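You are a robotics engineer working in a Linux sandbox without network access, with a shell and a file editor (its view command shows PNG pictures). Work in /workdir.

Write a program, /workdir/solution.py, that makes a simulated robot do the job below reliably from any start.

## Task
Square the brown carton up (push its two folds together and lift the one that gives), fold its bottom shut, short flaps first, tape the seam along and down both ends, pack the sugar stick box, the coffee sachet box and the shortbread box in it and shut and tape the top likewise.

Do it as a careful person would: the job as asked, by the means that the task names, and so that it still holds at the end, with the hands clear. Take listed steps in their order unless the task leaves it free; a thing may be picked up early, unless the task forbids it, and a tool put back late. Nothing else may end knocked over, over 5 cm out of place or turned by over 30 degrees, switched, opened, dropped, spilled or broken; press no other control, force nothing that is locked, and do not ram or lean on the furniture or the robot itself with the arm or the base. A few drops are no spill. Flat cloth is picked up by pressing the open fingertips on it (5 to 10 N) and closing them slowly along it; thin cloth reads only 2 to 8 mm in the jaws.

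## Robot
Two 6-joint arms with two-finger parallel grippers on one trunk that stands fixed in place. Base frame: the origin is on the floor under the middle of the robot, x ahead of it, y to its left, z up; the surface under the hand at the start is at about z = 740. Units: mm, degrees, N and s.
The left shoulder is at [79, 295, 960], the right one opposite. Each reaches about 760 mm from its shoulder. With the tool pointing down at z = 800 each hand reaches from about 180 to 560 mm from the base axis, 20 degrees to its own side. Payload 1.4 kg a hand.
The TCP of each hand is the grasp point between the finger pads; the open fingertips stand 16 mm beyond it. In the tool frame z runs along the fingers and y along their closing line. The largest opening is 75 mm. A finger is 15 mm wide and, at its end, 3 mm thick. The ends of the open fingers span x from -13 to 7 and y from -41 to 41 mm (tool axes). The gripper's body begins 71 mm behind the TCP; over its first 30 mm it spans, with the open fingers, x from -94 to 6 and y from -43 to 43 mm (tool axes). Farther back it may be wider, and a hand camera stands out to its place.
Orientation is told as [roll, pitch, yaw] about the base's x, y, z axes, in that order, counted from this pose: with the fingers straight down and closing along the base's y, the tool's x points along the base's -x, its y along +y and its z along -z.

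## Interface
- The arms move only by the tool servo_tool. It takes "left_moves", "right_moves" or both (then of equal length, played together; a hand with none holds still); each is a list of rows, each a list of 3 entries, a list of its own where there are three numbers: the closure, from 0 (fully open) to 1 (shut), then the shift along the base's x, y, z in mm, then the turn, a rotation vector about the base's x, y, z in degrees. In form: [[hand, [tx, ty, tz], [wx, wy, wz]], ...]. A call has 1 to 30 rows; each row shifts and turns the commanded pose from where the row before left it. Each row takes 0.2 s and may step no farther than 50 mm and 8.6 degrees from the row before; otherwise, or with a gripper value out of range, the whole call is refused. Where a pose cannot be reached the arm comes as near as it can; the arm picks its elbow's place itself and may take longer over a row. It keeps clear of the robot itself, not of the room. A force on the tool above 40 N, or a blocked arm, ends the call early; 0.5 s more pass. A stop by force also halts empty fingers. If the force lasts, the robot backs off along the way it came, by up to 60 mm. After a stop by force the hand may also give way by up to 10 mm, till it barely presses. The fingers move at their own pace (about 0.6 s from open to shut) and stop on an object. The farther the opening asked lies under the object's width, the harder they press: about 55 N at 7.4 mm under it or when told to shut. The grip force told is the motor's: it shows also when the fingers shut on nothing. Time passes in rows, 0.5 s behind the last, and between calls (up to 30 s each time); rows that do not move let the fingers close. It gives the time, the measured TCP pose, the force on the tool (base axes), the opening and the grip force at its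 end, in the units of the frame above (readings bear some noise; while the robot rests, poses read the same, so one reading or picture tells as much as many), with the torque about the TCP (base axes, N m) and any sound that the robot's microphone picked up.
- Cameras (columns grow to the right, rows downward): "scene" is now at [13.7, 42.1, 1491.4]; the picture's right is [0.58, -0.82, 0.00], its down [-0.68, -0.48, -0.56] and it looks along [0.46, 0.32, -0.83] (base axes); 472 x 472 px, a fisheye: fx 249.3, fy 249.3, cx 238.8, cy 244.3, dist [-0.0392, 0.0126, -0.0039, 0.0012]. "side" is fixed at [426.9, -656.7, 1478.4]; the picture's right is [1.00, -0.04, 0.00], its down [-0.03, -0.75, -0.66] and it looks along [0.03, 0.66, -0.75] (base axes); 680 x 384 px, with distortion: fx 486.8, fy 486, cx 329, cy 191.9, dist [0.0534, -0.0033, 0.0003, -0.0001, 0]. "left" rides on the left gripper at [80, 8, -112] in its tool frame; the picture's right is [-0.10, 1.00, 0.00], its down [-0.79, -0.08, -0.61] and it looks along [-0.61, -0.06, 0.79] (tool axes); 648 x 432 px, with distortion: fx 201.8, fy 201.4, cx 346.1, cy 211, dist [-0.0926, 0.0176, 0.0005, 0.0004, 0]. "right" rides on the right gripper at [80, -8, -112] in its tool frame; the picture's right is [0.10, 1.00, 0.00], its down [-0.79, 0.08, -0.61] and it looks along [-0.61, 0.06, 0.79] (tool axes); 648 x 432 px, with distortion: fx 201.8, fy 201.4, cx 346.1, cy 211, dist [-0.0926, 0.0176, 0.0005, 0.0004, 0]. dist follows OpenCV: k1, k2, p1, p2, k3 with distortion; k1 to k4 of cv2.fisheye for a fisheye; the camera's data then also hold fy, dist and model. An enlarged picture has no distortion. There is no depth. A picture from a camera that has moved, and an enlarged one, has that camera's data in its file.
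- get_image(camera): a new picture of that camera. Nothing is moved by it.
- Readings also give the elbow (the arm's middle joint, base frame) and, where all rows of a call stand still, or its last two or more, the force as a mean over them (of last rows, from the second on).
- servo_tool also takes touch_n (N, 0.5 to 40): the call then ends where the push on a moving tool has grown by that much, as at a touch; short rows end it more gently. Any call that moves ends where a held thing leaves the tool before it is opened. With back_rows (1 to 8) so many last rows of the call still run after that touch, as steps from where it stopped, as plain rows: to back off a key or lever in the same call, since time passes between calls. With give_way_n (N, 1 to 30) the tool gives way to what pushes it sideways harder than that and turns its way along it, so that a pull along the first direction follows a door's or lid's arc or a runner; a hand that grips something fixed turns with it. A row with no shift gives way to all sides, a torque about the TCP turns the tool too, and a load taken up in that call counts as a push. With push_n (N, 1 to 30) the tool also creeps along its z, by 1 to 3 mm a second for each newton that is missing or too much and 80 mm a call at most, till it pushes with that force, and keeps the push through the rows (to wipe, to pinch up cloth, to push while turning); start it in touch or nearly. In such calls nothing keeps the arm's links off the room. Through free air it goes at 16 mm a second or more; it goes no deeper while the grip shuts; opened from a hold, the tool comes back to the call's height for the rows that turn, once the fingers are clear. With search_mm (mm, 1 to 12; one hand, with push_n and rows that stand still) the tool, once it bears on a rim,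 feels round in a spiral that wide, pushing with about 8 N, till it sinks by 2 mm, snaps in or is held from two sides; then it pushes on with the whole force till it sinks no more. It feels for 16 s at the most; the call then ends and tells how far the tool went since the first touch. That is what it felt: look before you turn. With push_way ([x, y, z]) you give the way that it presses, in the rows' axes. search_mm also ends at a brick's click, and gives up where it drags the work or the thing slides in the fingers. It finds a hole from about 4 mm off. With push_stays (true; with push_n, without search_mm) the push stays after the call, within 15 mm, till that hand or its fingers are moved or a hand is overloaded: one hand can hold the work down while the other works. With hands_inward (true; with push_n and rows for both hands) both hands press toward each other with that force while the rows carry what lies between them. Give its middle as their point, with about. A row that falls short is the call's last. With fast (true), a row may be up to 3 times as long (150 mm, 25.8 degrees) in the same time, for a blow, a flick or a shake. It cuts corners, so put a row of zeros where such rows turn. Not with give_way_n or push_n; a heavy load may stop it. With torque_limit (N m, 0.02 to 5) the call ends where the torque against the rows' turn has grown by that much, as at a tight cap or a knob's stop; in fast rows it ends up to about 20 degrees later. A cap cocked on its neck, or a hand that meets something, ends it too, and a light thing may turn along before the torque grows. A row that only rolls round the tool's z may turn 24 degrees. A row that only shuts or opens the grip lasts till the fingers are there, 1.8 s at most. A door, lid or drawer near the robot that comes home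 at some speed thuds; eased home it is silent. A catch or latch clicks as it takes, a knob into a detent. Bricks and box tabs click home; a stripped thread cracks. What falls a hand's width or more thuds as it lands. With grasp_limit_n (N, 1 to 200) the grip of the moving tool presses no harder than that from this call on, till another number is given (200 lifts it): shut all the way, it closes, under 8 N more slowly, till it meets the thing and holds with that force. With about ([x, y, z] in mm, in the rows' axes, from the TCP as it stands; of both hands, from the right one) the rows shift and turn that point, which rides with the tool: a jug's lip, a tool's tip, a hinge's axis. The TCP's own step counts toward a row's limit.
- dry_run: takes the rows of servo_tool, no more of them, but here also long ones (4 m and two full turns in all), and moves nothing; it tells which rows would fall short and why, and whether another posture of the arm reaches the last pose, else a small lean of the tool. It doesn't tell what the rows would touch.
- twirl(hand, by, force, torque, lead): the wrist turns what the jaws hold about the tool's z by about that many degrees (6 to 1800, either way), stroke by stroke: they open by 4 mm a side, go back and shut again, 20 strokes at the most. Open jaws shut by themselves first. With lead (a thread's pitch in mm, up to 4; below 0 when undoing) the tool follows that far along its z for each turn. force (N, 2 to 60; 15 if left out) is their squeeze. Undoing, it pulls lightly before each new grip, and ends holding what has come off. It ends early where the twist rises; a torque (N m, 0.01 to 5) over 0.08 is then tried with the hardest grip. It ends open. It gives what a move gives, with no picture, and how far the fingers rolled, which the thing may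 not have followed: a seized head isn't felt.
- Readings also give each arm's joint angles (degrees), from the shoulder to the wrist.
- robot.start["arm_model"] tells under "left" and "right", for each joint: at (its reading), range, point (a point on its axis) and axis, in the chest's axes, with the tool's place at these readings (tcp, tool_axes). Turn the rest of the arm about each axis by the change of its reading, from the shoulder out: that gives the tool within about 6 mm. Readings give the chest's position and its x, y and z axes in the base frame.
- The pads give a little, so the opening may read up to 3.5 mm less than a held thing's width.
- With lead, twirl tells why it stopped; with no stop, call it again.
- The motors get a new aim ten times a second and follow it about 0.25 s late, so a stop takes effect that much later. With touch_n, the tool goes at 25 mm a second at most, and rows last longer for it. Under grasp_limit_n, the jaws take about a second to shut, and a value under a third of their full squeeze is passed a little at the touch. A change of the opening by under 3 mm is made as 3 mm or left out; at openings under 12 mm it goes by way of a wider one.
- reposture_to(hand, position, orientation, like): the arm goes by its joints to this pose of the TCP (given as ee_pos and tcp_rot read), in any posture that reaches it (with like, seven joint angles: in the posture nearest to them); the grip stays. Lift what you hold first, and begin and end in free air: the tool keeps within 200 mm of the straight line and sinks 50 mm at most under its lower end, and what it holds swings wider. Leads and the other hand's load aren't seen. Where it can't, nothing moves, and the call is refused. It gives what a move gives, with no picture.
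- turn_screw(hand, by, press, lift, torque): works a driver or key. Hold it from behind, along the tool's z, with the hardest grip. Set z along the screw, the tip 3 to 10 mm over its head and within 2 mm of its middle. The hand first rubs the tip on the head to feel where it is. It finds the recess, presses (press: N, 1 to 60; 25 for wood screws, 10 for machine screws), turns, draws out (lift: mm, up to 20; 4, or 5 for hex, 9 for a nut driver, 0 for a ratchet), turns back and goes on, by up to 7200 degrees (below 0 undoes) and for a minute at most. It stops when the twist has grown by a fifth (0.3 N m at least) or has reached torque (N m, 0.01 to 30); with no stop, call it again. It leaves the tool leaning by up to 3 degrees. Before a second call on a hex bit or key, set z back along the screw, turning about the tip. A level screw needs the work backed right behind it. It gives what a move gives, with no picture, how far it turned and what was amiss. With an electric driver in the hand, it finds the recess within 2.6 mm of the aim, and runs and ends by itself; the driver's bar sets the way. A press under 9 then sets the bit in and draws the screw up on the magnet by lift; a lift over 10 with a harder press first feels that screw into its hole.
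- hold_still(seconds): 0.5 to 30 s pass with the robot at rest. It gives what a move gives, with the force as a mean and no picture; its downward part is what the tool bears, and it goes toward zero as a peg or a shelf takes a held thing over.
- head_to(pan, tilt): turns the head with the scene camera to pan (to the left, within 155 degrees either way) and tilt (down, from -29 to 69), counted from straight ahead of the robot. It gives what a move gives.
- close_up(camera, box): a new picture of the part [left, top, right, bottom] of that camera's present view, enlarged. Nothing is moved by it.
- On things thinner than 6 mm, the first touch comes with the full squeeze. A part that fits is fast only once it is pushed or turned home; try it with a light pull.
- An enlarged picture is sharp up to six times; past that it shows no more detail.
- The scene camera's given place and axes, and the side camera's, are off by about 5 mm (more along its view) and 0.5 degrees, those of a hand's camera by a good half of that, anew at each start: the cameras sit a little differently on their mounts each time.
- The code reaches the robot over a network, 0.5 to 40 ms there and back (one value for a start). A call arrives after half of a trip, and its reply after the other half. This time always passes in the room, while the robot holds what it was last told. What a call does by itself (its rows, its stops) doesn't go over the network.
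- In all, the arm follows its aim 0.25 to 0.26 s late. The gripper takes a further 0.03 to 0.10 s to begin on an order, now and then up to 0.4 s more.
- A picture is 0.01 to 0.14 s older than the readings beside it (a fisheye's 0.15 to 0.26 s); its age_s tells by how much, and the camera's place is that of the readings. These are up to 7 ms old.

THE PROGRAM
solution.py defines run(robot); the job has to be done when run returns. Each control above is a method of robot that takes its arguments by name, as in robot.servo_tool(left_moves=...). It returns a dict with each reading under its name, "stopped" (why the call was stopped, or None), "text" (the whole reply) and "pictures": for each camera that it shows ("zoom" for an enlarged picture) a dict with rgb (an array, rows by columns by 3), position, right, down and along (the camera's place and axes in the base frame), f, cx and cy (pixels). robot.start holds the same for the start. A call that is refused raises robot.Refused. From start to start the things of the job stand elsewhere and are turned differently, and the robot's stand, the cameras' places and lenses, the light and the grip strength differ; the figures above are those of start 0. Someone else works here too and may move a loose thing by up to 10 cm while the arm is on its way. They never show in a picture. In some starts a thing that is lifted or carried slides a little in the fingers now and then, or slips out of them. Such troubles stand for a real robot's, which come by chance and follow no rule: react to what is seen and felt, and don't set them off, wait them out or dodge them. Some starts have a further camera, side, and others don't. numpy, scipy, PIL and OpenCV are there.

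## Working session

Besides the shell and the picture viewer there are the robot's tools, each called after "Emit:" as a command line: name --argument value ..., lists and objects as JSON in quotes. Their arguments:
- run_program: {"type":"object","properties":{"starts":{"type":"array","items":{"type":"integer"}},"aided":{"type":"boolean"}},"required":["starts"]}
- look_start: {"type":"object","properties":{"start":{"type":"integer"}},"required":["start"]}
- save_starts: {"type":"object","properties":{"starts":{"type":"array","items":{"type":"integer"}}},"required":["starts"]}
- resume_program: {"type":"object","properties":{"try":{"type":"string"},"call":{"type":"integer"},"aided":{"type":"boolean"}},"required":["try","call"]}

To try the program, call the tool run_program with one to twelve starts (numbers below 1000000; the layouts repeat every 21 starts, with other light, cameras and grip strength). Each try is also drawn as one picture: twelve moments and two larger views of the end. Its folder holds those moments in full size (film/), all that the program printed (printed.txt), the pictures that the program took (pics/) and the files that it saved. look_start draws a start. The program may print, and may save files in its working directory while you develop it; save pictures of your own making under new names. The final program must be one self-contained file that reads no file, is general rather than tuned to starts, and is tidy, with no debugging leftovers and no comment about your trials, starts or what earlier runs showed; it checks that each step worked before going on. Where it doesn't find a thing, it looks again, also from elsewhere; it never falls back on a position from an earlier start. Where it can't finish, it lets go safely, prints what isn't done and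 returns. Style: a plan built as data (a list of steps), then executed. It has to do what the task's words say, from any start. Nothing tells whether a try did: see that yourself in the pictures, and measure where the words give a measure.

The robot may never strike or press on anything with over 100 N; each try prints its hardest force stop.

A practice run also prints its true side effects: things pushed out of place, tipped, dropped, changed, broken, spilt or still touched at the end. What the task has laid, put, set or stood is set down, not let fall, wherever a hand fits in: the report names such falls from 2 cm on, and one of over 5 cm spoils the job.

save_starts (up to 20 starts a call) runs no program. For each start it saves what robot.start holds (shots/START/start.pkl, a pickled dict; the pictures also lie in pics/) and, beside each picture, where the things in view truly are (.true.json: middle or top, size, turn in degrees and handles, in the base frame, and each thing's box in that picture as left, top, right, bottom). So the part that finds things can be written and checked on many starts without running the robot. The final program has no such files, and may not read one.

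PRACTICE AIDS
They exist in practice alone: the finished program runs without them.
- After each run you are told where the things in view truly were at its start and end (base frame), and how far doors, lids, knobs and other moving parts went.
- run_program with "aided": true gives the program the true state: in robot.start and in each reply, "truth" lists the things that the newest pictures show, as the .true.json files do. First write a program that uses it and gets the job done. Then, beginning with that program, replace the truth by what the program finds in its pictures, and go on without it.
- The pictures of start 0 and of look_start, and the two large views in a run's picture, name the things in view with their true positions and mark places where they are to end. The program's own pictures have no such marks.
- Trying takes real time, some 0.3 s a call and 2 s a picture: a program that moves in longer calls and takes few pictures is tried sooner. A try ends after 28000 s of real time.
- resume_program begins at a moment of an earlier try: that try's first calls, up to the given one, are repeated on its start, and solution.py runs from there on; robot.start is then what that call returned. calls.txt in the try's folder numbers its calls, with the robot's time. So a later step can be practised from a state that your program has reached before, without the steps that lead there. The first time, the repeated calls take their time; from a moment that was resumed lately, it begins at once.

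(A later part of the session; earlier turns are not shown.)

```bash
cd /workdir && sed -n 420,760p src/e_job.py
```

```text
        left, poses = self.left, [box_grasp(place, way, lean) for way in (1, -1)]
        pose = max(poses, key=lambda pose: min(left.margin(pose), left.margin(pose.shifted(70 * Z))))
        self.travel(left, pose.gripping(SHUT).shifted(70 * Z))
        self.set_box_down(pose)
        self.goods[name] = place

    def drag_nearer(self, name):
        """Tow a box that is out of reach toward the left arm by a fingertip on its top."""
        def plan(goods):
            box, others, rated = goods[name], self.others(goods[name]), []
            for arm, way, aside in product(self.body.arms, (1, -1), range(-75, 76, 15)):
                points = []
                for point, middle in towing(box, way, heading(self.left.base - box.centre) + aside):
                    if (min(arm.margin(dragging(arm, point + height * Z)) for height in (0, 50)) < 4
                            or min(other.distance(point + 8 * Z) for other in others) < 40
                            or middle[0] < self.room.front + 70 or middle[1] > self.room.left - 70):
                        break
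                    points = points + [point]
                    before, after = (np.linalg.norm((place - self.left.base)[:2]) for place in (box.centre, middle))
                    if len(points) > 3 and after < before - 15:
                        stretch = np.linalg.norm(points - arm.base, axis=1).max()
                        rated.append((max(after, 500) + max(stretch, 650) + 2 * len(points), arm, points))
            if not rated:
                raise Trouble(f'the {name} is out of reach')
            return min(rated, key=lambda option: option[0])[1:]

        def waiting(goods):
            arm, points = plan(goods)
            return {arm: dragging(arm, points[0] + 50 * Z)}

        arm, points = plan(self.approach(self.see_goods, waiting))
        shift = self.settle(arm, dragging(arm, points[0] + 25 * Z)) * [1, 1, 0]
        points = [point + shift for point in points]
        self.go(arm, dragging(arm, points[0] + 8 * Z), dragging(arm, points[0], -4 * Z), step=9)
        self.go(arm, *[dragging(arm, point, 1.5 * unit(point - last) - 4 * Z) for last, point in zip(points, points[1:])], step=12)
        self.go(arm, dragging(arm, points[-1]), dragging(arm, points[-1] + 50 * Z))

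    def tidy_goods(self):
        """Move the goods that are in the carton's way or out of reach."""
        for _ in range(12):
            goods = self.see_goods()
            astray = [name for name, box in goods.items() if not self.well_placed(box, self.others(box))]
            if not astray:
                return
            astray.sort(key=lambda name: np.linalg.norm(goods[name].centre - self.left.base))
            handy = [name for name in astray if self.best_grasp(goods[name], LEANS, self.others(goods[name]))]
            name, place = next(((name, place) for name in handy for place in self.free_places(name)), (None, None))
            if name:
                self.put_box(name, place, self.take_box(name, LEANS))
            elif handy == astray:
                raise Trouble(f'there is no room for the {astray[0]}')
            else:
                self.drag_nearer(next(name for name in astray if name not in handy))
            self.park()
        raise Trouble('the goods are not ready')

    def put_in(self, name):
        """Set a box down at the right end of the carton, clear of the left flap; gives the height at which its top then lies over the floor."""
        left, (across, roll, under) = self.left, PACKING[name]
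        self.take_box(name, [PACKING_LEAN])
        carton, size, floor = self.see_carton(), GOODS[name], self.packed.get(under, 0)
        top = floor + size[1] + size[2] - self.body.opening(left) - 2

        def over(u, n, t, roll=0.0):
            return left.eased(Pose(carton.at(u, n, t), rot(carton.a, roll) @ wedge(carton, 0, PACKING_LEAN)))

        depth = -SHORT_HINGE + BOARD / 2 + floor + size[2] - 8 + abs(roll) * .45
        entry = [over(5, 0, 195), over(15, 0, 140), over(30, 0, 100), over(36, across * .5, depth + 65, roll * .5)]
        self.travel(left, entry[0])
        self.go(left, *map(left.bearing, entry[1:]), step=14)
        self.set_box_down(over(38, across, depth, roll), 14 * carton.a)
        self.go(left, *[pose.gripping(left.pose.grip) for pose in entry[:0:-1]], over(5, 0, 175).gripping(left.pose.grip), step=16)
        self.park()
        return top

    def pack(self, name):
        top = GOODS[name][2]
        for _ in range(3):
            if self.eyes.shows_inside(self.see_carton(), name):
                self.packed[name] = top
                self.goods.pop(name, None)
                return
            self.tidy_goods()
            top = self.put_in(name)
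        raise Trouble(f'the {name} is not in the carton')

    def slide_carton(self):
        """Slide the flat carton to its place under a fingertip of each hand."""
        def fingers(carton, height=0.0, press=0.0, goal=None):
            poses = {}
            for arm in self.body.arms:
                point = carton.at(120 * arm.sign) * [1, 1, 0]
                pull = 0 * Z if goal is None else goal.at(120 * arm.sign) * [1, 1, 0] - point
                poses[arm] = dragging(arm, point + (TABLE + 11 + height) * Z, 4.5 * pull / max(np.linalg.norm(pull), 10) - press * Z)
            return poses

        for _ in range(4):
            if self.see_carton().near(self.squaring_place(), 16, 4):
                return
            carton = self.approach(self.see_carton, lambda carton: fingers(carton, 40))
            place = self.squaring_place()
            beyond = carton.between(place, 2)
            self.together([fingers(carton, 8), fingers(carton, 0, 8)], step=9)
            self.together([fingers(carton.between(place, k), 0, 8, beyond) for k in np.linspace(0, 1, 6)], step=10)
            self.together([fingers(place, 0, 8), fingers(place), fingers(place, 40)], step=12)
            self.carton = place
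        raise Trouble('the carton does not come to its place')

    def square_up(self):
        """Push the two folds together, lift the one that gives, and crease the tube well past square."""
        left, right = self.left, self.right

        def hands(carton):
            """Where the left fold is to be pushed to, the finger that stops it there, and the one by the right fold."""
            a, away = carton.a, np.cross(Z, carton.a)
            reach = LENGTH / 2 + WIDTH / 2 * cos_sin(carton.corner)[0]
            stop = carton.at(-reach - 14) * [1, 1, 0] + TABLE * Z
            upright = pointing(-Z, -away)
            leaning = left.eased(touching(stop - 3 * a, -Z, rot(away, -32) @ upright), TIP, 14).R
            return stop, touching(stop - 3 * a, -Z, leaning), touching(stop + (2 * reach + 36) * a, -Z, rot(away, -4) @ upright)

        def waiting(carton):
            _, backing, lifter = hands(carton)
            return {left: backing.shifted(35 * Z), right: lifter.shifted(35 * Z)}

        carton = self.approach(self.see_carton, waiting)
        a, away = carton.a, np.cross(Z, carton.a)
        stop, backing, lifter = hands(carton)
        R = lifter.R
        self.move({left: [backing.shifted(8 * Z), backing.pushing(-4 * Z), backing.pushing(-14 * Z)],
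                   right: [lifter.shifted(8 * Z), lifter.pushing(-3 * Z)]}, step=8)
        backing = replace(backing, p=self.body.measured(left).p)
        lifter = lifter.shifted((self.body.measured(right).p - lifter.p) * Z)
        self.go(right, lifter.shifted(1.5 * Z), lifter.shifted(1.5 * Z - 31 * a).pushing(-4 * a), step=7)
        lifter = replace(lifter, p=self.body.measured(right).p * [1, 1, 0] + lifter.p * Z)
        spot = np.array([0, 5, 4.0])
        hinge = lifter.p + R @ spot - (WIDTH + 7) * a - 8.5 * Z
        for force, lift in ((12, 10), (18, 15), (23, 19), (26, 23), (26, 33)):
            self.move({left: [backing.pushing(0.7 * force * a - 14 * Z)] * 3,
                       right: [lifter.shifted(lift * Z).pushing(-force * a, spot)] * 3}, step=10)

        def fold(angle):
            c, s = cos_sin(angle)
            return hinge + WIDTH * (a * c + Z * s)

        def squeeze(angle):
            return np.interp(angle, (15, 30, 45, 60, 90), (21, 14, 9, 5.5, 2.5))

        def raising(angle):
            axes = rot(a, np.interp(angle, (30, 90), (0, 26))) @ R
            return placed(fold(angle) + 2 * Z, axes, spot).pushing(unit(stop - fold(angle)) * squeeze(angle), spot)

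        def raise_fold(angles):
            self.move({left: [backing.pushing(0.7 * squeeze(angle) * a - min(14, 4 + squeeze(angle)) * Z) for angle in angles],
                       right: [raising(angle) for angle in angles]}, step=12)

        def creasing(angle, share, down, side):
            axes = rot(a, 26 + 6 * share) @ rot(away, -41 * share + max(0, angle - 90) / 4) @ R
            contact = spot + share * np.array([0, 1, -6])
            place = fold(angle) + BOARD * cos_sin(angle)[1] * a + 2 * Z
            return placed(place, axes, contact).pushing(-side * cos_sin(angle)[1] * a - down * Z, contact)

        raise_fold(range(15, 46, 3))
        if (self.body.measured(right).p - right.pose.p) @ a > 16:
            self.go(right, *[placed(fold(angle) + 25 * a, R, spot) for angle in (45, 30, 15, 5)], step=12)
            raise Trouble('the fold did not give')
        raise_fold(range(50, 91, 5))
        self.go(right, *[creasing(90, k, 2 + 6 * k * k, 2.5) for k in np.linspace(.1, 1, 10)], step=10)
        self.go(left, backing.shifted(10 * Z - 12 * a), backing.shifted(100 * Z - 60 * a), step=15)
        self.carton = replace(carton, corner=135.0).standing_at(stop + (LENGTH / 2 - 60) * a)
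        self.park(left)
        self.go(right, *[creasing(angle, 1, 8, 2.5) for angle in np.linspace(90, 140, 10)], step=10)
        self.body.wait(20)
        self.go(right, *[creasing(angle, 1, 3.5, 1) for angle in np.linspace(140, 95, 8)], step=10)
        self.go(right, right.pose.relaxed().shifted(40 * a + 50 * Z), step=12)
        self.carton = replace(carton, corner=92.0).standing_at(stop + LENGTH / 2 * a)
        self.park(right)
        if not 72 < self.see_carton().corner < 112:
            raise Trouble('the carton does not stay square')

    def lay_down(self):
        """Carry the taped carton between two fingertips and lay it with its open end toward the robot.

        Squeezed off its middle, a carton that stands with its shut end up swings over as it is lifted."""
        def squeezing(point, yaw, force=0.0, gap=0.0):
            poses = {}
            for arm, R in ((self.left, tilted(-70, 50, 30)), (self.right, tilted(*lookup(yaw, [(-80, 60, 45), (-47, 64, 57), (-33, 74, 57)]), 72))):
                inward = -arm.sign * toward(yaw)
                wall = point - (LENGTH / 2 + BOARD + gap) * inward
                poses[arm] = touching(wall, inward, arm.eased(placed(wall, R), TIP).R).pushing(force * (inward + Z / 15))
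            return poses

        def spot(carton):
            return carton.at(0, 50, 15) if carton.tip else carton.at(0, -50, -15)

        for _ in range(3):
            carton = self.see_carton()
            if carton.near(self.place('lying'), 40, 10) if carton.tip else not carton.flaps['back']:
                return
            carton = self.approach(self.see_carton, lambda carton: squeezing(spot(carton), carton.yaw, 0, 40))
            goal = carton.tumbled()[0] if carton.flaps['back'] else carton
            goal = goal.between(self.place('lying'), 1)
            start, end, away = spot(carton), spot(goal), np.cross(Z, goal.a)
            # share of the way, and how far above and short of the straight line
            stages = [(0, 20, 0), (1, 20, 0)] if carton.tip else [(0, 53, -5), (.3, 73, 3), (1, 62, 35), (1, 47, 25)]
            self.together([squeezing(start, carton.yaw, 0, 4), squeezing(start, carton.yaw, 10)], step=8)
            self.together([squeezing(start + (end - start) * share + above * Z - short * away, carton.between(goal, share).yaw, 10)
                           for share, above, short in stages + [(1, -3, 0)]], step=6)
            self.together([squeezing(end, goal.yaw), squeezing(end + 10 * Z, goal.yaw, 0, 40)], step=8)
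            self.carton = goal
            self.park()
        raise Trouble('the carton does not come to lie in its place')

    def hook_flap(self):
        """Raise the lying carton's upper flap on one finger until the jaws can shut on it; gives the carton then."""
        left, hooked = self.left, 20.0 if self.carton.floored else 35.0

        def tipped(carton, by):
            """The carton tipped about its far edge, and drawn a little nearer."""
            c, s = cos_sin(by)
            shift = np.cross(Z, carton.a) * (carton.foot * (1 - c) + (WIDTH / 2 + BOARD) * s - by / 2)
            return replace(carton, tip=90 - by).standing_at(carton.centre + shift)

        def under(carton, by):
            R = by_handle(tipped(carton, hooked)).R
            return Pose(by_handle(tipped(carton, by)).p + np.interp(by, (0, hooked), (-12, JAWS / 2 - 4)) * R[:, 1], R, OPEN)

        carton = self.approach(self.see_carton, lambda carton: {left: under(carton, 0).backed(70)})
        self.go(left, under(carton, 0).backed(65), *[under(carton, by) for by in np.linspace(0, hooked, 5)], step=14)
        pose = by_handle(tipped(carton, hooked))
        self.shut_on_flap(left, *[pose.shifted((1 - k) * (JAWS / 2 - 4) * pose.R[:, 1]).gripping(k) for k in np.linspace(.15, 1, 7)])
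        return tipped(carton, hooked)

    def take_handle(self):
        """Take the back flap. That of a lying carton is come at from a little above, which keeps the hand off the robot's shelf."""
        carton = self.approach(self.see_carton, lambda carton: {self.left: by_handle(carton, -carton.tip / 9).backed(75).gripping(OPEN)})
        self.take_flap(self.left, by_handle(carton))
        return carton

    def stand_up(self):
        """Take the lying carton by its upper flap and stand it with that end up."""
        left, pose = self.left, by_handle(self.see_carton())
        start = self.take_handle() if min(left.margin(pose), left.margin(pose.backed(75))) > 7 else self.hook_flap()
        end = start.between(self.place('packing' if start.floored else 'folding'), 1)
        path = [by_handle(start.between(end, k)).shifted(22 * min(1, 4 * k) * Z).pushing(1.2 * Z) for k in np.linspace(0, 1, 9)[1:]]
        self.go(left, *path, step=20, turn=4)
        self.go(left, by_handle(end), step=8)
        self.leave_flap(left)
        self.carton = end
        self.park()
        if self.see_carton().tip:
            raise Trouble('the carton does not stand')

    def within_reach(self, gun):
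        """The gun, turned a little about its grip if the right hand needs that; the shutting jaws turn it so."""
        most = np.clip(wrapped(heading(gun_grasp(gun, DOWN).p - self.right.base) - heading(gun.axes[:, 0])), -15, 15)
        return face_up(gun, min(np.linspace(0, most, 4), key=lambda turn:
                                min(self.right.closest(gun_grasp(face_up(gun, turn), FROM_BEHIND))[1], 22) + abs(turn) / 5))

    def carrying(self, gun, goal):
        """The hold by which the right hand gets the gun nearest to a goal in one go, and the places on its way; None if it cannot take it."""
        right, others, options = self.right, self.others(gun), []
        start, end = np.array(place_of(self.within_reach(gun))), np.array(place_of(goal))
        need, turn = min(gun_room(face_up(gun), others), gun_room(goal, others), 8) - 6, wrapped(end[2] - start[2])
        for hold, haste, turn in product(GUN_HOLDS, (1, 3), (turn, turn - np.copysign(360, turn))):
            way, places, strain = np.r_[(end - start)[:2], turn], [], 0.0
            for share in np.minimum(np.outer(np.linspace(0, 1, 13), (haste, haste, 1)), 1):
                place = on_table(*(start + share * way), GUN_SIZE)
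                q, miss = right.closest(gun_grasp(place, hold))
                if miss > 16 or gun_room(place, others) < need or right.gaps([q], HALF, others).min() < -5:
                    break
                places, strain = places + [place], max(strain, miss)
                if len(places) > 2:
                    options.append((abs((1 - share) * way) @ (.3, .3, 1) + strain + abs(turn) / 100, hold, places))
        return min(options, key=lambda option: option[0])[1:] if options else None

    def carry_gun(self, see, goal):
        right = self.right

        def plan(gun):
            hold_and_places = self.carrying(gun, goal)
            if hold_and_places is None:
                raise Trouble('the tape gun cannot be taken where it is')
            return hold_and_places

        def waiting(gun):
            hold, places = plan(gun)
            return {right: right.eased(gun_grasp(places[0], hold).backed(80).gripping(OPEN), spare=3)}

        hold, places = plan(self.approach(see, waiting))
        self.take_gun(places[0], hold)
        self.go(right, *[right.bearing(gun_grasp(spot, hold).shifted(15 * Z)) for spot in places[::2] + places[-1:]], turn=5)
        self.leave_gun(places[-1])

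    def drag_gun(self, gun, ways):
        """Draw the top of the gun's roll by a fingertip, the first of some ways that is clear: that tows the gun, or tips it off its edge."""
        right, top = self.right, (gun.centre + gun.axes @ GUN_ROLL) * [1, 1, 2] - TABLE * Z
        way = max(ways, key=lambda way: min(gun_room(replace(gun, centre=gun.centre + 70 * way), self.others(gun)), 10))
        self.travel(right, dragging(right, top + 60 * Z))
        top = top + self.settle(right, dragging(right, top + 30 * Z)) * [1, 1, 0]
        self.go(right, dragging(right, top + 8 * Z), dragging(right, top, -6 * Z), dragging(right, top + 90 * way, 4 * way - 6 * Z),
                dragging(right, top + 90 * way + 60 * Z), step=10)

    def turn_gun_over(self, gun):
        """Lift the gun loosely by the end of its handle, so that it hangs; swing its nose out, and lay it down on its other side."""
        right, end, yaw = self.right, gun.centre + gun.axes @ (GUN_HANDLE - 40 * X), heading(-gun.axes[:, 0])

        def holding(short, above, tilt):
            return Pose(end - short * toward(yaw) + above * Z, tilted(yaw, tilt)).pushing(GUN_WEIGHT * min(above / 250, 1) * Z)

        self.travel(right, holding(0, 0, 18).backed(80).gripping(OPEN))
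        self.go(right, holding(0, 0, 18).gripping(OPEN), holding(0, 0, 18), grasp_limit_n=20)
        self.go(right, holding(20, 140, 25), holding(50, 280, 35), step=12, turn=4)
        self.go(right, *[holding(50, 280, tilt) for tilt in (35, 35, 35, 80)], turn=4, grasp_limit_n=200)
        self.go(right, *[holding(*stage) for stage in ((100, 220, 76), (160, 175, 68), (208, 115, 58), (236, 55, 51), (245, 0, 47))], step=12, turn=4)
        self.go(right, *[right.pose.gripping(.2)] * 2, right.pose.gripping(.2).shifted(80 * Z))

    def move_gun(self, place):
        """Bring the gun to a place, unless it is there. One that has fallen is first got within reach and face up."""
        stand = self.gun_stand()
        for _ in range(9):
            gun = self.see_gun()
            face, toward_stand = round(gun.axes[2, 2]), heading(stand.centre - gun.centre)
            goals = (self.within_reach(place), place) if face > 0 else [replace(stand, axes=rot(Z, 185))]
            if face == 0:
                self.drag_gun(gun, [-gun.axes[:, 2], gun.axes[:, 2]])
            elif any(close_to(gun_grasp(face_up(gun), DOWN), gun_grasp(goal, DOWN), 22, 12) for goal in goals):
                if face > 0:
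                    return
                self.turn_gun_over(gun)
            elif self.carrying(gun, goals[0]):
                self.carry_gun(self.see_gun if face > 0 else lambda: gun, goals[0])
            else:
                self.drag_gun(gun, [toward(toward_stand + aside) for aside in (0, 30, -30, 60, -60)])
            self.park()
            self.gun = self.gun if face > 0 else None
        raise Trouble('the tape gun does not come to its place')

    def take_gun(self, gun, hold):
        right, pose = self.right, gun_grasp(gun, hold)
        self.go(right, pose.backed(70).gripping(OPEN), pose.gripping(OPEN))
```

```bash
cd /workdir && sed -n 760,1080p src/e_job.py; cat src/f_run.py
```

```text
        self.go(right, pose.backed(70).gripping(OPEN), pose.gripping(OPEN))
        self.go(right, pose.gripping(HALF), pose, grasp_limit_n=200)
        if not 17 < self.body.opening(right) < 28:
            raise Trouble('the right hand has not got the gun')
        right.load = np.c_[in_hand(GUN_BALLS[:, :3], hold), GUN_BALLS[:, 3]]
        right.weight, right.mass_centre, self.gun = GUN_WEIGHT, in_hand(GUN_MASS, hold), None
        self.gun_hold = hold

    def leave_gun(self, place):
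        right, pose = self.right, gun_grasp(place, self.gun_hold)
        self.go(right, right.bearing(pose.shifted(15 * Z)), pose.shifted(Z), step=15)
        self.go(right, *[pose.gripping(.2)] * 2, right.eased(pose.gripping(.2).shifted(80 * Z)))
        right.unload()
        self.gun = place

    def gun_stand(self):
        x, y, yaw = self.spot('gun')
        return on_table(max(x, self.room.front + 145), y, yaw, GUN_SIZE)

    def lay_gun_aside(self):
        """Move the gun to the right if it lies where the carton is to be squared up."""
        place, gun = self.squaring_place(), self.see_gun()
        space = on_table(place.x, place.y, place.yaw, (500, 290, 100))
        while space.distance(np.concatenate(gun_outline(gun.centre, gun.axes))).min() <= 0:
            gun = replace(gun, centre=gun.centre + 30 * place.a)
        self.move_gun(gun)

    def lay_gun_ready(self):
        self.move_gun(self.gun_stand())

    def put_gun_back(self):
        self.move_gun(self.gun_home)

    def spread_long_flaps(self):
        """Bend the long flaps a little outward, as one that leans in bars the short ones."""
        left, right = self.left, self.right
        carton = self.bring_to_fold()
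        self.go(right, by_right_flap(carton).pushing(-6 * Z))
        for side in ('back', 'front'):
            grasp = partial(by_handle, carton, side=side)
            if self.idle(left):
                self.travel(left, grasp().backed(75).gripping(OPEN))
                self.take_flap(left, grasp())
            self.bend(left, grasp, 0, -20)
            self.body.wait(5)
            self.bend(left, grasp, -20, -4)
            self.leave_flap(left)
        self.leave_flap(right)
        self.park()

    def bring_to_fold(self):
        """Draw the carton to its place by the back flap, and take the right flap as well."""
        left, right = self.left, self.right
        self.carton = replace(self.take_handle().between(self.place('folding'), 1), corner=90.0)
        self.go(left, by_handle(self.carton), step=10, turn=3)
        self.settle(left, by_handle(self.carton))
        carton = self.carton = replace(self.see_carton(), corner=90.0)
        if carton.tip or not carton.near(self.place('folding'), 35, 10):
            raise Trouble('the carton does not come to its place')
        self.go(left, by_handle(carton, -4))
        self.travel(right, by_right_flap(carton).backed(75).gripping(OPEN))
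        self.take_flap(right, by_right_flap(carton))
        return carton

    def fold_left_flap(self):
        """Bend the left flap in so far that it stays shut, while the right hand holds the carton by the right one."""
        left, right = self.left, self.right
        carton = self.bring_to_fold()
        self.bend(right, lambda angle: by_right_flap(carton, angle), 0, 22)
        carton.flaps = dict(carton.flaps, right=22.0)
        self.leave_flap(left)
        self.travel(left, on_left_flap(carton, 0, 0, 35))
        carton.flaps['left'] = 146.0
        self.push_flap(left, partial(on_left_flap, carton), 0, 146)
        self.body.wait(15)
        self.go(left, *[on_left_flap(carton, angle, 0, 4) for angle in np.linspace(146, 80, 5)],
                on_left_flap(carton, 60, 0, 30), on_left_flap(carton, 30, 0, 50), step=12)
        carton.flaps['left'] = 86.0
        self.travel(left, by_long_flap(carton, 'front').backed(75).gripping(OPEN))
        if not self.eyes.shows_folded(carton):
            carton.flaps['left'] = 0.0
            raise Trouble('the flap does not stay down')

    def fold_right_flap(self):
        """Hold the right flap down until the front flap has come over it."""
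        left, right = self.left, self.right
        carton = self.see_carton() if self.idle(right) else self.carton
        if carton.flaps['front']:
            return
        self.travel(left, by_long_flap(carton, 'front').backed(75).gripping(OPEN))
        self.take_flap(left, by_long_flap(carton, 'front'))
        if not self.idle(right):
            self.bend(right, lambda angle: by_right_flap(carton, angle), 22, 10)
            self.leave_flap(right, 60)
        carton.flaps['right'] = 10.0
        self.travel(right, on_right_flap(carton, 10, 0, 28))
        carton.flaps['right'] = 98.0
        self.push_flap(right, partial(on_right_flap, carton), 10, 98)
        self.body.wait(8)
        self.bend(left, lambda angle: by_long_flap(carton, 'front', angle), 0, 32)
        self.go(right, on_right_flap(carton, 90, 0, 4), right.eased(on_right_flap(carton, 90).shifted(85 * Z), TIP), step=15)
        carton.flaps['right'] = 86.0
        self.crease('front', 32)

    def press_front_flap(self, brace):
        right, carton = self.right, self.carton
        carton.flaps['front'] = 37.0
        self.travel(right, on_front_flap(carton, 36, 0, 30))
        carton.flaps['front'] = 90.0
        self.push_flap(right, partial(on_front_flap, carton), 36, 90, brace)
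        self.go(right, on_front_flap(carton, 90, 12), step=8)

    def fold_long_flaps(self):
        """Turn the carton for taping, press the front flap down with the right hand, and crease the back one."""
        left = self.left
        if self.carton.flaps['back']:
            return
        carton = self.approach(self.see_carton, lambda carton: {left: by_long_flap(carton, 'back').backed(75).gripping(OPEN)})
        self.take_flap(left, by_long_flap(carton, 'back'))
        self.carton = carton.between(self.place('taping'), 1)
        self.go(left, by_long_flap(self.carton, 'back'), step=10, turn=2)
        self.press_front_flap(BRACE)
        self.crease('back', 0)

    def hold_flaps_shut(self):
        """Press the back flap down beside the front one, and level the left hand on both by feeling each."""
        left, right, carton = self.left, self.right, self.see_carton()
        carton.flaps['back'] = 37.0
        if self.idle(right):
            self.press_front_flap(0)
        self.travel(left, on_back_flap(carton, 36, 0, 22))
        carton.flaps['back'] = 90.0
        shift = self.push_flap(left, partial(on_back_flap, carton), 36, 90, 0) * [1, 1, 0]

        def fingertips(pitch):
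            self.go(left, left.firmly(over_both_flaps(carton, pitch).shifted(shift), -22 * Z), turn=4)
            hand = self.body.measured(left)
            return [(hand.p + hand.R @ (TIP + side * 26 * Y) - carton.on_top())[2] for side in (1, -1)]

        far, near = fingertips(-9)[0], fingertips(7)[1]
        print('   tips', round(far, 1), round(near, 1))  #D
        if max(far, near) > 25 or abs(far - near) > 12:
            raise Trouble('the long flaps do not shut')
        fingertips(far - near - 1.3)
        self.go(right, on_front_flap(carton, 80, 0, 20), on_front_flap(carton, 60, 0, 40), step=25)

    def roller(self, u, above, lean, force=0 * Z, across=0.0):
        """The right hand's pose that has the gun's roller at a place by the carton's top."""
        across = across - lookup(lean, WRIST_GIVE)[0] + (0, 6, -6)[self.strokes % 3]
        (spot, hold), point = self.gun_in_hand, self.carton.on_top(u, across, above) + self.offset + self.trim
        poses = [placed(point, hanging(-self.carton.a, lean + more) @ hold, spot) for more in range(0, 14, 2)]
        pose = next((pose for pose in poses if self.right.margin(pose) > 8), poses[-1])
        return self.right.bearing(pose).pushing(force, spot)

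    def draw(self, *stages, step=8):
        """Lead the roller through stages. Where it strays, trim the aim; where it bears on the carton, note the surface."""
        self.go(self.right, *[self.roller(*stage) for stage in stages], step=step)
        hand, pose = self.body.measured(self.right), self.right.pose
        error = pose.p - self.trim - hand.p + (pose.R - hand.R) @ self.gun_in_hand[0]
        if np.linalg.norm(error) > 35:
            raise Trouble('the tape gun is held back')
        push = unit(stages[-1][3]) if np.any(stages[-1][3:4]) else 0 * Z
        self.offset = self.offset - push * (error @ push)
        self.trim = self.trim + 0.8 * (error - push * (error @ push))
        return np.linalg.norm(error)

    def bring_roller(self, *stages):
        """Draw through the air, until the roller is really at the last stage."""
        for _ in range(4):
            if self.draw(*stages) < 3.5:
                return
            stages = stages[-1:]

    def gun_way(self):
        """Poses that swing the gun round and upright low over the table, and then raise it by the carton's right end."""
        stand, load, end = self.gun_stand(), self.right.load, self.roller(190, 35, 0)
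        start, yaw, poses = gun_grasp(stand, FROM_AHEAD).p, heading(stand.axes[:, 0]), []
        for swung in np.linspace(0, 1, 7):
            R = rot(Z, yaw + swung * (self.carton.yaw + 270 - yaw)) @ rot(Y, 90 * swung ** 1.6) @ FROM_AHEAD
            x, y, _ = start + swung ** 3 * (end.p - start)
            poses.append(Pose(np.array([x, y, TABLE + 32 + (load[:, 3] - load[:, :3] @ R[2]).max()]), R))
        return poses + [end]

    def lift_gun(self):
        """Take the gun, and find how it sits in the fingers by setting its roller on the top, off the seam."""
        right = self.right
        gun = self.approach(self.see_gun, lambda gun: {right: gun_grasp(gun, FROM_AHEAD).backed(80).gripping(OPEN)})
        self.take_gun(gun, FROM_AHEAD)
        self.gun_in_hand = in_hand(GUN_ROLLER, FROM_AHEAD), FROM_AHEAD
        self.offset = self.trim = 0 * Z
        self.travel(right, *self.gun_way())
        self.go(right, self.roller(85, 35, 12, across=-48))
        self.go(right, self.roller(85, 25, 12, across=-48), self.roller(85, 2, 12, -2 * Z, -48), step=7)
        self.body.wait(1)
        hand, (spot, hold) = self.body.measured(right), self.gun_in_hand
        seen = self.eyes.roller(hand, hand.p + hand.R @ spot, hand.R @ hold.T, self.see_carton().on_top(above=ROLLER_RADIUS)[2])
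        if seen is None:
            raise Trouble('the roller is not to be seen on the carton')
        point, axes = seen
        if np.linalg.norm(point - hand.p - hand.R @ spot) > 42:
            raise Trouble('the gun has slid in the fingers')
        self.gun_in_hand = hand.R.T @ (point - hand.p), axes.T @ hand.R
        self.go(right, self.roller(90, 35, 12, across=-40), self.roller(170, 35, 0), self.roller(158, -50, -22))

    def tape_seam(self):
        """Draw tape up the right end, along the seam and down the left end."""
        left, carton, draw = self.left, self.carton, self.draw
        a, n, end = carton.a, carton.n, LENGTH / 2 + BOARD + ROLLER_RADIUS
        for side in (0, 7, -7, 14, -14):
            self.bring_roller((end + 14, -50, -22, 0 * Z, side))
            self.bring_roller((end + 10, -45, -22, 0 * Z, side))
            self.body.sounds = ''
            draw((end, -44, -22, 0 * Z, side), (end, -43, -22, -5 * a, side), step=5)
            draw((end, -30, -22, -6 * a, side), step=4)
            if 'rip' in self.body.sounds:
                break
            draw((end + 14, -34, -22, 0 * Z, side))
        else:
            raise Trouble('the tape does not take')
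        for height in (-56, -30, -10):
            draw((end, height, -22, -5.5 * a, side), step=4)
        self.go(self.right, self.roller(end, 8, -22, -5 * a, side), self.roller(end, 22, -22, -4 * a, side), step=5)
        self.bring_roller((100, 30, -10), (104, 24, 18))
        draw((104, 8, 18), (104, 8, 18), (104, 12, 18, -2 * Z), (104, 12, 18, -6 * Z), step=5)
        draw((114, 12, 18, -6 * Z), step=4)
        draw((82, 12, 18, -6 * Z), step=4)
        draw((52, 12, 20, -6 * Z), step=4)
        lifted = left.pose.relaxed().shifted(8 * Z)
        hold = placed(carton.on_top(-30, 68, 3), tilted(carton.yaw - 45, 52, -45))
        self.go(left, lifted, lifted, lifted.shifted(-35 * a), lifted.shifted(40 * n - 70 * a + 20 * Z).gripping(HALF),
                hold.shifted(70 * n - 60 * a + 35 * Z), hold.shifted(20 * n + 35 * Z), hold.shifted(15 * Z),
                left.firmly(hold, -22 * Z), step=25)
        self.see_carton()
        draw((-36, 12, 35, -6 * Z), step=4)
        draw((-100, 12, 46, -6 * Z), step=4)
        draw((-117, 12, 48, -6 * Z), step=4)
        self.bring_roller((-118, 18, 50), (-end - 14, 20, 52))
        self.bring_roller((-end - 12, -12, 54))
        draw((-end, -12, 54), (-end, -12, 54, 5.2 * a))
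        draw((-end, -32, 54, 5.2 * a), step=4)
        draw((-end, -52, 54, 5.2 * a), step=4)
        self.go(self.right, self.roller(-end, -50, 35, 3 * a), turn=3)
        draw((-end - 30, -50, 35))
        way_back = (-end - 30, -50, 35), (-end - 30, 35, 35), (-40, 35, 28), (80, 35, 14), (190, 35, 0)
        self.move({left: [hold.shifted(15 * Z), hold.shifted(70 * n - 60 * a + 35 * Z)],
                   self.right: [self.roller(*stage) for stage in way_back]}, step=28)

    def rest_gun(self):
        """Lay the gun on its stand, by the way it came if it is upright."""
        right, stand = self.right, self.gun_stand()
        if len(right.load):
            upright = abs(right.pose.R[2, 2]) < .5
            self.travel(right, *self.gun_way()[::-1] if upright else [gun_grasp(stand, self.gun_hold).shifted(32 * Z)])
            self.leave_gun(stand)

    def clear_away(self):
        self.rest_gun()
        self.park(self.right, self.left)
        self.see_carton()
        self.lay_gun_ready()

    def check_tape(self):
        right, carton = self.right, self.see_carton()
        bare = self.eyes.bare_top(carton)
        self.travel(right, Pose(carton.on_top(235, -60, 70), tilted(carton.yaw + 90, 60, -30), OPEN))
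        self.body.wait(.5)
        bare += self.eyes.bare_end(carton, right)
        self.park(right)
        self.strokes = self.strokes + 1 if bare else 0
        if bare:
            raise Trouble(f'{bare} mm of the seam are bare')
        self.carton.taped = True


# ---------------------------------------------------------------- the plan

@dataclass(eq=False)
class Step:
    """Something to do, and the steps that lead up to it again after trouble."""
    name: str
    action: Callable
    lead_up: list = field(default_factory=list)


def shutting(end):
    """The steps that fold and tape one end of the carton."""
    ready = Step('lay the tape gun ready', Job.lay_gun_ready)
    hold = Step(f'hold the {end} shut', Job.hold_flaps_shut)
    lift = Step(f'take the tape gun to the {end}', Job.lift_gun, [ready, hold])
    tape = Step(f'tape the {end}', Job.tape_seam, [ready, hold, lift])
    rest = Step(f'lay the tape gun beside the {end}', Job.clear_away)
    return [ready,
            Step(f'fold the left {end} flap', Job.fold_left_flap, [Step(f'spread the long {end} flaps', Job.spread_long_flaps)]),
            Step(f'fold the right {end} flap', Job.fold_right_flap),
            Step(f'fold the long {end} flaps', Job.fold_long_flaps),
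            hold, lift, tape, rest,
            Step(f'see that the {end} is taped', Job.check_tape, [ready, hold, lift, tape, rest])]


CLEARING = [Step('set the goods ready', Job.tidy_goods), Step('lay the tape gun aside', Job.lay_gun_aside),
            Step('slide the carton into place', Job.slide_carton)]
TIPPING = Step('tip the carton over', Job.lay_down)
PLAN = [
    Step('look round', Job.survey),
    *[Step(f'calibrate the {side} hand', partial(Job.calibrate_hand, side=side)) for side in POSTURES],
    *CLEARING,
    Step('square the carton up', Job.square_up, CLEARING),
    Step('stand the carton bottom up', Job.stand_up),
    *shutting('bottom'),
    TIPPING,
    Step('stand the carton top up', Job.stand_up, [TIPPING]),
    *[Step(f'pack the {name}', partial(Job.pack, name=name)) for name in GOODS],
    *shutting('top'),
    Step('put the tape gun back', Job.put_gun_back),
]
TRIES = 5


def run(robot):
    job, steps, troubles = Job(robot), list(PLAN), Counter()
    while steps:
        step = steps[0]
        try:
            step.action(job)
            del steps[0]
        except Trouble as trouble:
            print(f'Could not {step.name}: {trouble}.')
            job.let_go()
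            troubles[step] += 1
            if troubles[step] == TRIES:
                print('Not done:', ', '.join(step.name for step in dict.fromkeys(steps)) + '.')
                return
            steps[:0] = step.lead_up
    print('The carton is packed and taped.')
```

```bash
cd /workdir && cat src/b_arms.py; cat v/m4.py; ./sm.sh 162_start101 | head -80
```

```text
# ---------------------------------------------------------------- the arms

JOINT_STOPS = np.array([[-148, -88, 14, -88, 2, -118.0], [173, 118, 175, 88, 178, 118]])
# an elbow that is nearly straight sways, so the last of its range is left unused
JOINT_LOW, JOINT_HIGH = JOINT_STOPS[0] + [0, 0, 17, 0, 0, 0], JOINT_STOPS[1]
JOINT_STIFFNESS = np.array([80, 80, 80, 15, 12, 10.0])
UPPER_ARM, FOREARM, WRIST_LINK = 264.0, np.array([245.0, 0.0, 60.0]), 74.0
WRIST_TO_TCP = np.array([44.0, 0.0, 166.3])
FLANGE = np.array([[0, 0, 1.0], [0, 1, 0], [-1, 0, 0]])
SHELF = Box(np.array([0, 0, 835.0]), np.eye(3), np.array([310, 1000, 44]))
TABLE_TOP = Box(np.array([700, 0, TABLE - 50]), np.eye(3), np.array([1040, 3000, 100]))


def likeness(q, others):
    """How alike the errors of an arm are at some joint angles and at others."""
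    return np.exp(-.5 * (((q - others) / [45, 65, 65, 50, 80, 130]) ** 2).sum(-1))


class Arm:
    """Kinematics, errors, softness and bulk of one arm, and what it was last told."""

    def __init__(self, side):
        self.side, self.sign = side, -1 if side == 'left' else 1
        self.base = np.array([60, -300.0 * self.sign, 960])
        self.pose = self.aim = None
        self.adrift = False
        self.offsets, self.postures, self.bumps = np.zeros(6), np.zeros((1, 6)), np.zeros((1, 6))
        self.unload()

    def unload(self):
        self.load, self.weight, self.mass_centre = np.zeros((0, 4)), 0.0, np.zeros(3)

    def chain(self, q):
        """The TCP's place and axes as they are read, and each joint's place and axis."""
        R = rot(Z, self.sign * q[0])
        places, axes = [self.base, self.base + R @ [20, 0, 0]], [self.sign * Z] + [R[:, 1]] * 3
        for angle, link in ((q[1], UPPER_ARM * Z), (q[2] - 90, FOREARM), (q[3], WRIST_LINK * X)):
            R = R @ rot(Y, angle)
            places.append(places[-1] + R @ link)
        axes.append(-self.sign * R[:, 2])
        R = R @ rot(Z, -self.sign * (q[4] - 90))
        axes.append(self.sign * R[:, 0])
        R = R @ rot(X, self.sign * q[5]) @ FLANGE
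        return places[-1] + R @ WRIST_TO_TCP, R, np.array(places + places[-1:]), np.array(axes)

    def jacobian(self, q):
        """The TCP's shift and turn for a degree of each joint."""
        p, _, places, axes = self.chain(q)
        return np.c_[np.radians(np.cross(axes, p - places)), axes].T

    def learn(self, postures, errors, spreads):
        """Model the hand's errors, measured at some postures, as offsets of the joints and a smooth rest."""
        self.postures, rest = np.array(postures), np.repeat([25, .8], 3)
        J = np.concatenate([self.jacobian(q) for q in postures])
        spread = 3 * J @ J.T + np.kron(likeness(self.postures[:, None], self.postures), np.diag(rest)) + block_diag(*spreads)
        weights = np.linalg.solve(spread, np.ravel(errors))
        self.offsets, self.bumps = 3 * J.T @ weights, weights.reshape(-1, 6) * rest

    def error(self, q):
        """The shift and turn from where the hand is read to where it truly is."""
        return self.jacobian(q) @ self.offsets + likeness(q, self.postures) @ self.bumps

    def pose_at(self, q, grip):
        return Pose(*self.chain(q)[:2], grip).moved(self.error(q))

    def joints(self, pose):
        """Joint angles that truly give a pose."""
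        q = self.inverse(pose)
        for _ in range(2):
            q = self.inverse(pose.moved(-self.error(q)))
        return q

    def inverse(self, pose):
        """Joint angles at which a pose is read; beyond reach, the elbow's angle falls below its range."""
        wrist = pose.p - pose.R @ WRIST_TO_TCP - self.base
        swing = heading(wrist)
        M = rot(Z, -swing) @ pose.R @ FLANGE.T
        pitch = wrapped(np.degrees(np.arctan2(-M[2, 0], M[0, 0])) - 60) + 60
        c, s = cos_sin(pitch)
        out, up = np.hypot(*wrist[:2]) - 20 - WRIST_LINK * c, wrist[2] + WRIST_LINK * s
        fore, span = np.linalg.norm(FOREARM), np.hypot(out, up)
        bend = np.arccos(np.clip((span ** 2 - UPPER_ARM ** 2 - fore ** 2) / (2 * UPPER_ARM * fore), -1, 1))
        lift = np.degrees(np.arctan2(out, up) - np.arctan2(fore * np.sin(bend), UPPER_ARM + fore * np.cos(bend)))
        elbow = np.degrees(bend + np.arctan2(FOREARM[2], FOREARM[0])) - max(0.0, span - UPPER_ARM - fore)
        return np.array([self.sign * swing, lift, elbow, pitch + 90 - lift - elbow,
                         90 - self.sign * np.degrees(np.arcsin(np.clip(M[1, 0], -1, 1))),
                         self.sign * np.degrees(np.arctan2(-M[1, 2], M[1, 1]))])

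    def margin(self, pose):
        """Degrees left to the nearest joint limit."""
        q = self.joints(pose)
        return np.minimum(q - JOINT_LOW, JOINT_HIGH - q).min()

    def closest(self, pose):
        """Joint angles within their ranges that come closest to a pose, and how far they miss it."""
        def miss(q):
            near = self.pose_at(q, pose.grip)
            return np.r_[near.p - pose.p + (near.R - pose.R) @ TIP, 1.5 * turn_between(pose.R, near.R)]

        q = self.joints(pose)
        if (q > JOINT_LOW + 3).all() and (q < JOINT_HIGH - 3).all():
            return q, 0.0
        fit = least_squares(miss, np.clip(q, JOINT_LOW + 4, JOINT_HIGH - 4), bounds=(JOINT_LOW + 3, JOINT_HIGH - 3), max_nfev=20)
        return fit.x, np.linalg.norm(fit.fun)

    def nearest(self, pose):
        """Joint angles that give a pose, or nearly."""
        q, miss = self.closest(pose)
        if miss > 25:
            raise Trouble(f'the {self.side} hand cannot reach {pose.p.round()}')
        return q

    def command(self, pose):
        """The aim beyond a pose that makes the soft joints exert the pose's wrench there."""
        q = self.nearest(pose)
        torque = np.r_[np.degrees(pose.wrench[:3]) / 1000, pose.wrench[3:]] @ self.jacobian(q)
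        q = np.clip(q + np.degrees(torque / JOINT_STIFFNESS), *JOINT_STOPS + [[1], [-1]])
        return Pose(*self.chain(q)[:2], pose.grip)

    def firmly(self, pose, force, at=TIP, stretch=88.0):
        """A pose that exerts a force, or as much of it as the arm can without counting as blocked."""
        give = np.linalg.norm(self.command(pose.pushing(force / 2, at)).p - self.command(pose).p) * 2
        return pose.pushing(force * stretch / max(give, stretch), at)

    def bearing(self, pose):
        return pose.pushing(self.weight * Z, self.mass_centre)

    def eased(self, pose, spot=np.zeros(3), spare=8.0):
        """The pose, tilted outward about a spot of the hand as far as it takes to reach it."""
        axis = np.cross(pose.p - self.base, Z)
        options = [placed(pose.p + pose.R @ spot, rot(axis, tilt) @ pose.R, spot, pose.grip) for tilt in range(0, 60, 2)]
        return next((option for option in options if self.margin(option) > spare), pose)

    def balls(self, q, grip):
        """Balls (x, y, z, radius) that cover the hand, its load and the arm."""
        pose, places = self.pose_at(q, grip), self.chain(q)[2]
        half = JAWS * (1 - grip) / 2
        finger = [(0, 1, 9, 8), (-8, 3, -8, 13), (-4, 4, -33, 12), (-35, 6, -33, 19), (-4, 4, -58, 12),
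                  (-45, 5, -58, 21), (-80, 3, -60, 13)]
        hand = [(x, side * (half + y), z, r) for x, y, z, r in finger for side in (-1, 1)]
        hand += [(x, y, -86, 20) for x in (-78, -44, -10) for y in (-27, 0, 27)]
        hand += [(-44, 0, -130, 33), (88, -8 * self.sign, -122, 21), (35, 0, -130, 14)]
        hand = np.r_[np.array(hand, float), self.load]
        elbow, bend, wrist = places[2:5]
        links = [(*wrist, 45), (*bend, 45)] + [(*(bend + (elbow - bend) * k), 42) for k in (.25, .5, .75, 1)]
        return np.r_[np.c_[pose.p + hand[:, :3] @ pose.R.T, hand[:, 3]], links]

    def gaps(self, path, grip, boxes, others=()):
        """How far the arm keeps, at each of some joint angles, from its base, each box, each group of other balls and the axis it swings about."""
        balls = np.array([self.balls(q, grip) for q in path])
        centres, radii = balls[..., :3], balls[..., 3]
        offset = centres - self.base
        column = np.hypot(np.maximum(np.hypot(offset[..., 0], offset[..., 1]) - 62, 0), np.maximum(offset[..., 2] - 30, 0))
        gaps = [column] + [box.distance(centres) for box in [SHELF, TABLE_TOP, *boxes]]
        gaps += [(np.linalg.norm(centres[:, :, None] - group[:, :3], axis=-1) - group[:, 3]).min(-1) - 25 for group in others]
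        wrist_out = [(self.chain(q)[2][4] - self.base) @ toward(self.sign * q[0]) for q in path]
        return np.c_[(np.array(gaps) - radii).min(-1).T, np.array(wrist_out) - 50]


def joint_line(start, end, step=4.0):
    return np.linspace(start, end, int(abs((end - start) * [2, 2, 1.5, 1, 1, .7]).max() / step) + 2)


def find_route(start, end, clear):
    """Joint angles from start to end, by a few random detours if the direct way is not clear."""
    if clear(start, end):
        return [start, end]
    random = np.random.default_rng(0)
    trees = [[[start]], [[end]]]
    for attempt in range(600):
        grown, other = trees[attempt % 2], trees[1 - attempt % 2]
        branch = grown[random.integers(len(grown)) if attempt % 4 > 1 else 0]
        aim = other[0][0] if random.random() < .5 else branch[-1]
        via = branch[-1] + (aim - branch[-1]) * random.random() + random.normal(size=6) * random.uniform(4, 25)
        via = np.clip(via, JOINT_LOW + 8, JOINT_HIGH - 8)
        if not clear(branch[-1], via):
            continue
        grown.append(branch + [via])
        for meeting in sorted(other, key=lambda b: np.linalg.norm(b[-1] - via))[:2]:
            if clear(via, meeting[-1]):
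                route = (grown[-1] + meeting[::-1])[::1 if attempt % 2 == 0 else -1]
                for i in range(len(route) - 2, 0, -1):
                    if clear(route[i - 1], route[i + 1]):
                        del route[i]
                return route
    return None


class Body:
    """Moves the two arms and keeps the latest readings."""

    def __init__(self, robot):
        self.robot, self.reading, self.sounds = robot, robot.start, ''
        self.left, self.right = self.arms = Arm('left'), Arm('right')
        for arm in self.arms:
            self.resync(arm, 1 - self.opening(arm) / JAWS)

    def call(self, name, **arguments):
        try:
            reply = getattr(self.robot, name)(**arguments)
        except self.robot.Refused as refusal:
            raise Trouble(f'{name} was refused ({refusal})') from None
        if 'left_ee_pos' in reply:
            self.reading = reply
        self.sounds += ''.join(line for line in reply['text'].split('\n') if 'heard' in line)
        return reply

    def opening(self, arm):
        return self.reading[arm.side + '_grip_width']

    def read(self, arm):
        R = Rotation.from_euler('xyz', self.reading[arm.side + '_tcp_rot'], degrees=True).as_matrix() @ DOWN
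        return Pose(np.array(self.reading[arm.side + '_ee_pos'], float), R, 1 - self.opening(arm) / JAWS)

    def measured(self, arm):
        hand = self.read(arm)
        return hand.moved(arm.error(arm.inverse(hand)))

    def balls(self):
        return np.concatenate([arm.balls(arm.inverse(self.read(arm)), self.read(arm).grip) for arm in self.arms])

    def resync(self, arm, grip):
        grip = float(np.clip(grip, 0, 1))
        arm.pose, arm.aim, arm.adrift = self.measured(arm).gripping(grip), self.read(arm).gripping(grip), True

    def stay(self, name, **arguments):
        """Make a call that is to leave both hands where they are, and bring them back if it is stopped."""
        poses = {arm: [arm.pose] for arm in self.arms}
        if self.call(name, **arguments)['stopped']:
            for arm in self.arms:
                self.resync(arm, arm.aim.grip)
            self.move(poses)

    def wait(self, seconds):
        self.stay('hold_still', seconds=seconds)

    def anchor(self, arm):
        """Tell a hand its aim outright: rows only add to it, and after a stop it is known but roughly."""
        arm.adrift = False
        with suppress(Trouble):
            self.stay('reposture_to', hand=arm.side, position=arm.aim.p.tolist(), like=self.reading[arm.side + '_joint angles'],
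                      orientation=Rotation.from_matrix(arm.aim.R @ DOWN).as_euler('xyz', degrees=True).tolist())

    def play(self, paths, step, turn, options):
        """Play the lists of poses in paths together; gives why it ended early, if it did, and at which pose."""
        rows, aims, stage = {arm: [] for arm in paths}, {arm: [arm.aim] for arm in paths}, []
        for i in range(max(map(len, paths.values()))):
            goals = {arm: arm.command(path[min(i, len(path) - 1)]) for arm, path in paths.items()}
            steps = {arm: (goal.p - aims[arm][-1].p, turn_between(aims[arm][-1].R, goal.R)) for arm, goal in goals.items()}
            count = int(max(max(np.linalg.norm(d) / step, np.linalg.norm(w) / turn) for d, w in steps.values())) + 1
            stage += [i] * count
            for arm, (d, w) in steps.items():
                for _ in range(count):
                    rows[arm].append([float(goals[arm].grip), (d / count).tolist(), (w / count).tolist()])
                    aims[arm].append(Pose(aims[arm][-1].p + d / count, turned(w / count) @ aims[arm][-1].R, goals[arm].grip))
        for first in range(0, len(stage), 30):
            reply = self.call('servo_tool', **{arm.side + '_moves': rows[arm][first:first + 30] for arm in paths}, **options)
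            row = re.search(r'row (\d+)', reply['stopped'] or '')
            last = min(first + (int(row[1]) if row else 30), len(stage))
            for arm in paths:
                arm.aim = aims[arm][last]
            if reply['stopped'] or 'out of reach' in reply['text']:
                for arm in self.arms if reply['stopped'] else paths:
                    self.resync(arm, arm.aim.grip)
                return reply['stopped'] or 'a pose was out of reach', stage[last - 1]
        for arm, path in paths.items():
            arm.pose = path[-1]
        return None, None

    def move(self, paths, step=20.0, turn=7.0, **options):
        """Lead arms through their lists of poses, going on once, more slowly, after a stop.

        A stop relaxes both arms, so an idle one has to take up its push again."""
        idle = {arm: [arm.pose] for arm in self.arms if arm not in paths and arm.pose.wrench.any()}
        for pace in (step, step * .6):
            reason, stage = self.play(paths, pace, turn, options)
            if not reason:
                return
            if idle:
                self.play(idle, 20, 7, {})
            if 'left the tool' in reason:
                raise Slipped('the held thing has left the fingers')
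            paths = {arm: path[min(stage + ('reach' in reason), len(path) - 1):] for arm, path in paths.items()}
        raise Trouble(reason)

    def go(self, arm, *path, **options):
        self.move({arm: path}, **options)

    def route(self, arm, origin, goal, boxes):
        """Poses that take an arm from one pose to another, clear of the boxes and of the other arm."""
        other = self.arms[arm is self.left]
        others = [other.balls(q, other.aim.grip) for q in (other.inverse(other.aim), other.nearest(other.pose))]
        others.append(np.array([[*other.base + height * Z, 70] for height in (-50, 30)]))
        start, end, grip = arm.nearest(origin), arm.nearest(goal), min(origin.grip, goal.grip)
        at_ends = arm.gaps([start, end], grip, boxes, others)

        def clear(room, a, b):
            line = joint_line(a, b)
            need = (at_ends - 2 + abs(line[:, None] - [start, end]).max(-1, keepdims=True) / 2).min(1)
            return (arm.gaps(line, grip, boxes, others) > np.minimum(need, room)).all()

        corners = find_route(start, end, partial(clear, 22)) or find_route(start, end, partial(clear, 10))
        if corners is None:
            raise Trouble(f'no clear way for the {arm.side} hand')
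        poses = [arm.pose_at(q, goal.grip) for a, b in zip(corners, corners[1:]) for q in joint_line(a, b, 7)[1:]]
        return [arm.bearing(pose) for pose in poses[:-1] + [goal]]

    def travel(self, arm, goals, boxes):
        self.go(arm, *[pose for leg in zip([arm.pose, *goals], goals) for pose in self.route(arm, *leg, boxes)], step=35, turn=8.4)
        if arm.adrift:
            self.anchor(arm)
exec(open('/workdir/v/fl2.py').read().split('out=[]')[0])
globals().update({k:v for k,v in M.__dict__.items() if not k.startswith('__')})
job=Job.__new__(Job); job.right=r=Arm('right'); job.left=Arm('left'); job.strokes=0; job.offset=job.trim=0*Z
job.gun_in_hand=in_hand(GUN_ROLLER,FROM_AHEAD),FROM_AHEAD; r.weight=4; r.mass_centre=in_hand(GUN_MASS,FROM_AHEAD)
end=LENGTH/2+BOARD+ROLLER_RADIUS
def show(c):
    job.carton=c; a=c.a; print((c.x,c.y,c.yaw),'top' if c.floored else 'bottom')
    for st in ((end+14,-50,-22),(end,-44,-22,-5.5*a),(end,22,-22,-4*a),(114,12,18,-6*Z),(-117,12,48,-6*Z),(-end-14,20,52),(-end,-12,54,5.2*a),(-end,-52,54,5.2*a),(-end-30,-50,35),(-end-30,35,35)):
        p=job.roller(*st); q=r.joints(p); tq=np.r_[np.degrees(p.wrench[:3])/1000,p.wrench[3:]]@r.jacobian(q); qc=q+np.degrees(tq/JOINT_STIFFNESS)
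        G=p.R@FROM_AHEAD.T; lean=np.degrees(np.arcsin(G[:,0]@a))
        print('  ',np.round(st[:3]).astype(int).tolist(),'lean',round(lean),'q',q.round().astype(int).tolist(),'m',round(r.margin(p)),'cmd',qc.round().astype(int).tolist())
if __name__=='__main__':
  for x in ((366,-176,-54),(440,-88,-35),(396,-51,-36)): show(Carton(*x,floored=x[0]==396))
== runs/162_start101
 see 9 calibrate [0.7 -0.2 -4 ] [-0.11, 0.02, -0.39]; hand left 12 0.96 max 8; hand right 11 0.93 max 10;FAILED take the tape gun to the bottom: injected | 264 (366,-170) yaw -54 shut
14 #357 t=683 bottom: (366,-176) -54 15r 1snap
 tintmin 0; tintmin 14;FAILED see that the bottom is taped: 40 mm of the seam are bare | 372 (366,-176) yaw -54 shut
14 #450 t=860 bottom: (370,-176) -54 15r 1snap
 tintmin 0; tintmin 15;FAILED see that the bottom is taped: 40 mm of the seam are bare | 465 (370,-176) yaw -54 shut
14 #543 t=1039 bottom: (370,-177) -54 9r 2snap
 tintmin 0; tintmin 14;FAILED see that the bottom is taped: 40 mm of the seam are bare | 558 (370,-177) yaw -54 shut
14 #635 t=1221 bottom: (373,-178) -54 16r 1snap
 tintmin 13; tintmin 14; stop 669 a pose was out of reach
28 #885 t=1751 top: (376,-166) -52 20r 4snap
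FAILED lay the tape gun beside the top: injected | 889 (376,-166) yaw -52 l91 r90 f90 b90
 tintmin 12; tintmin 13;The carton is packed and taped.
```

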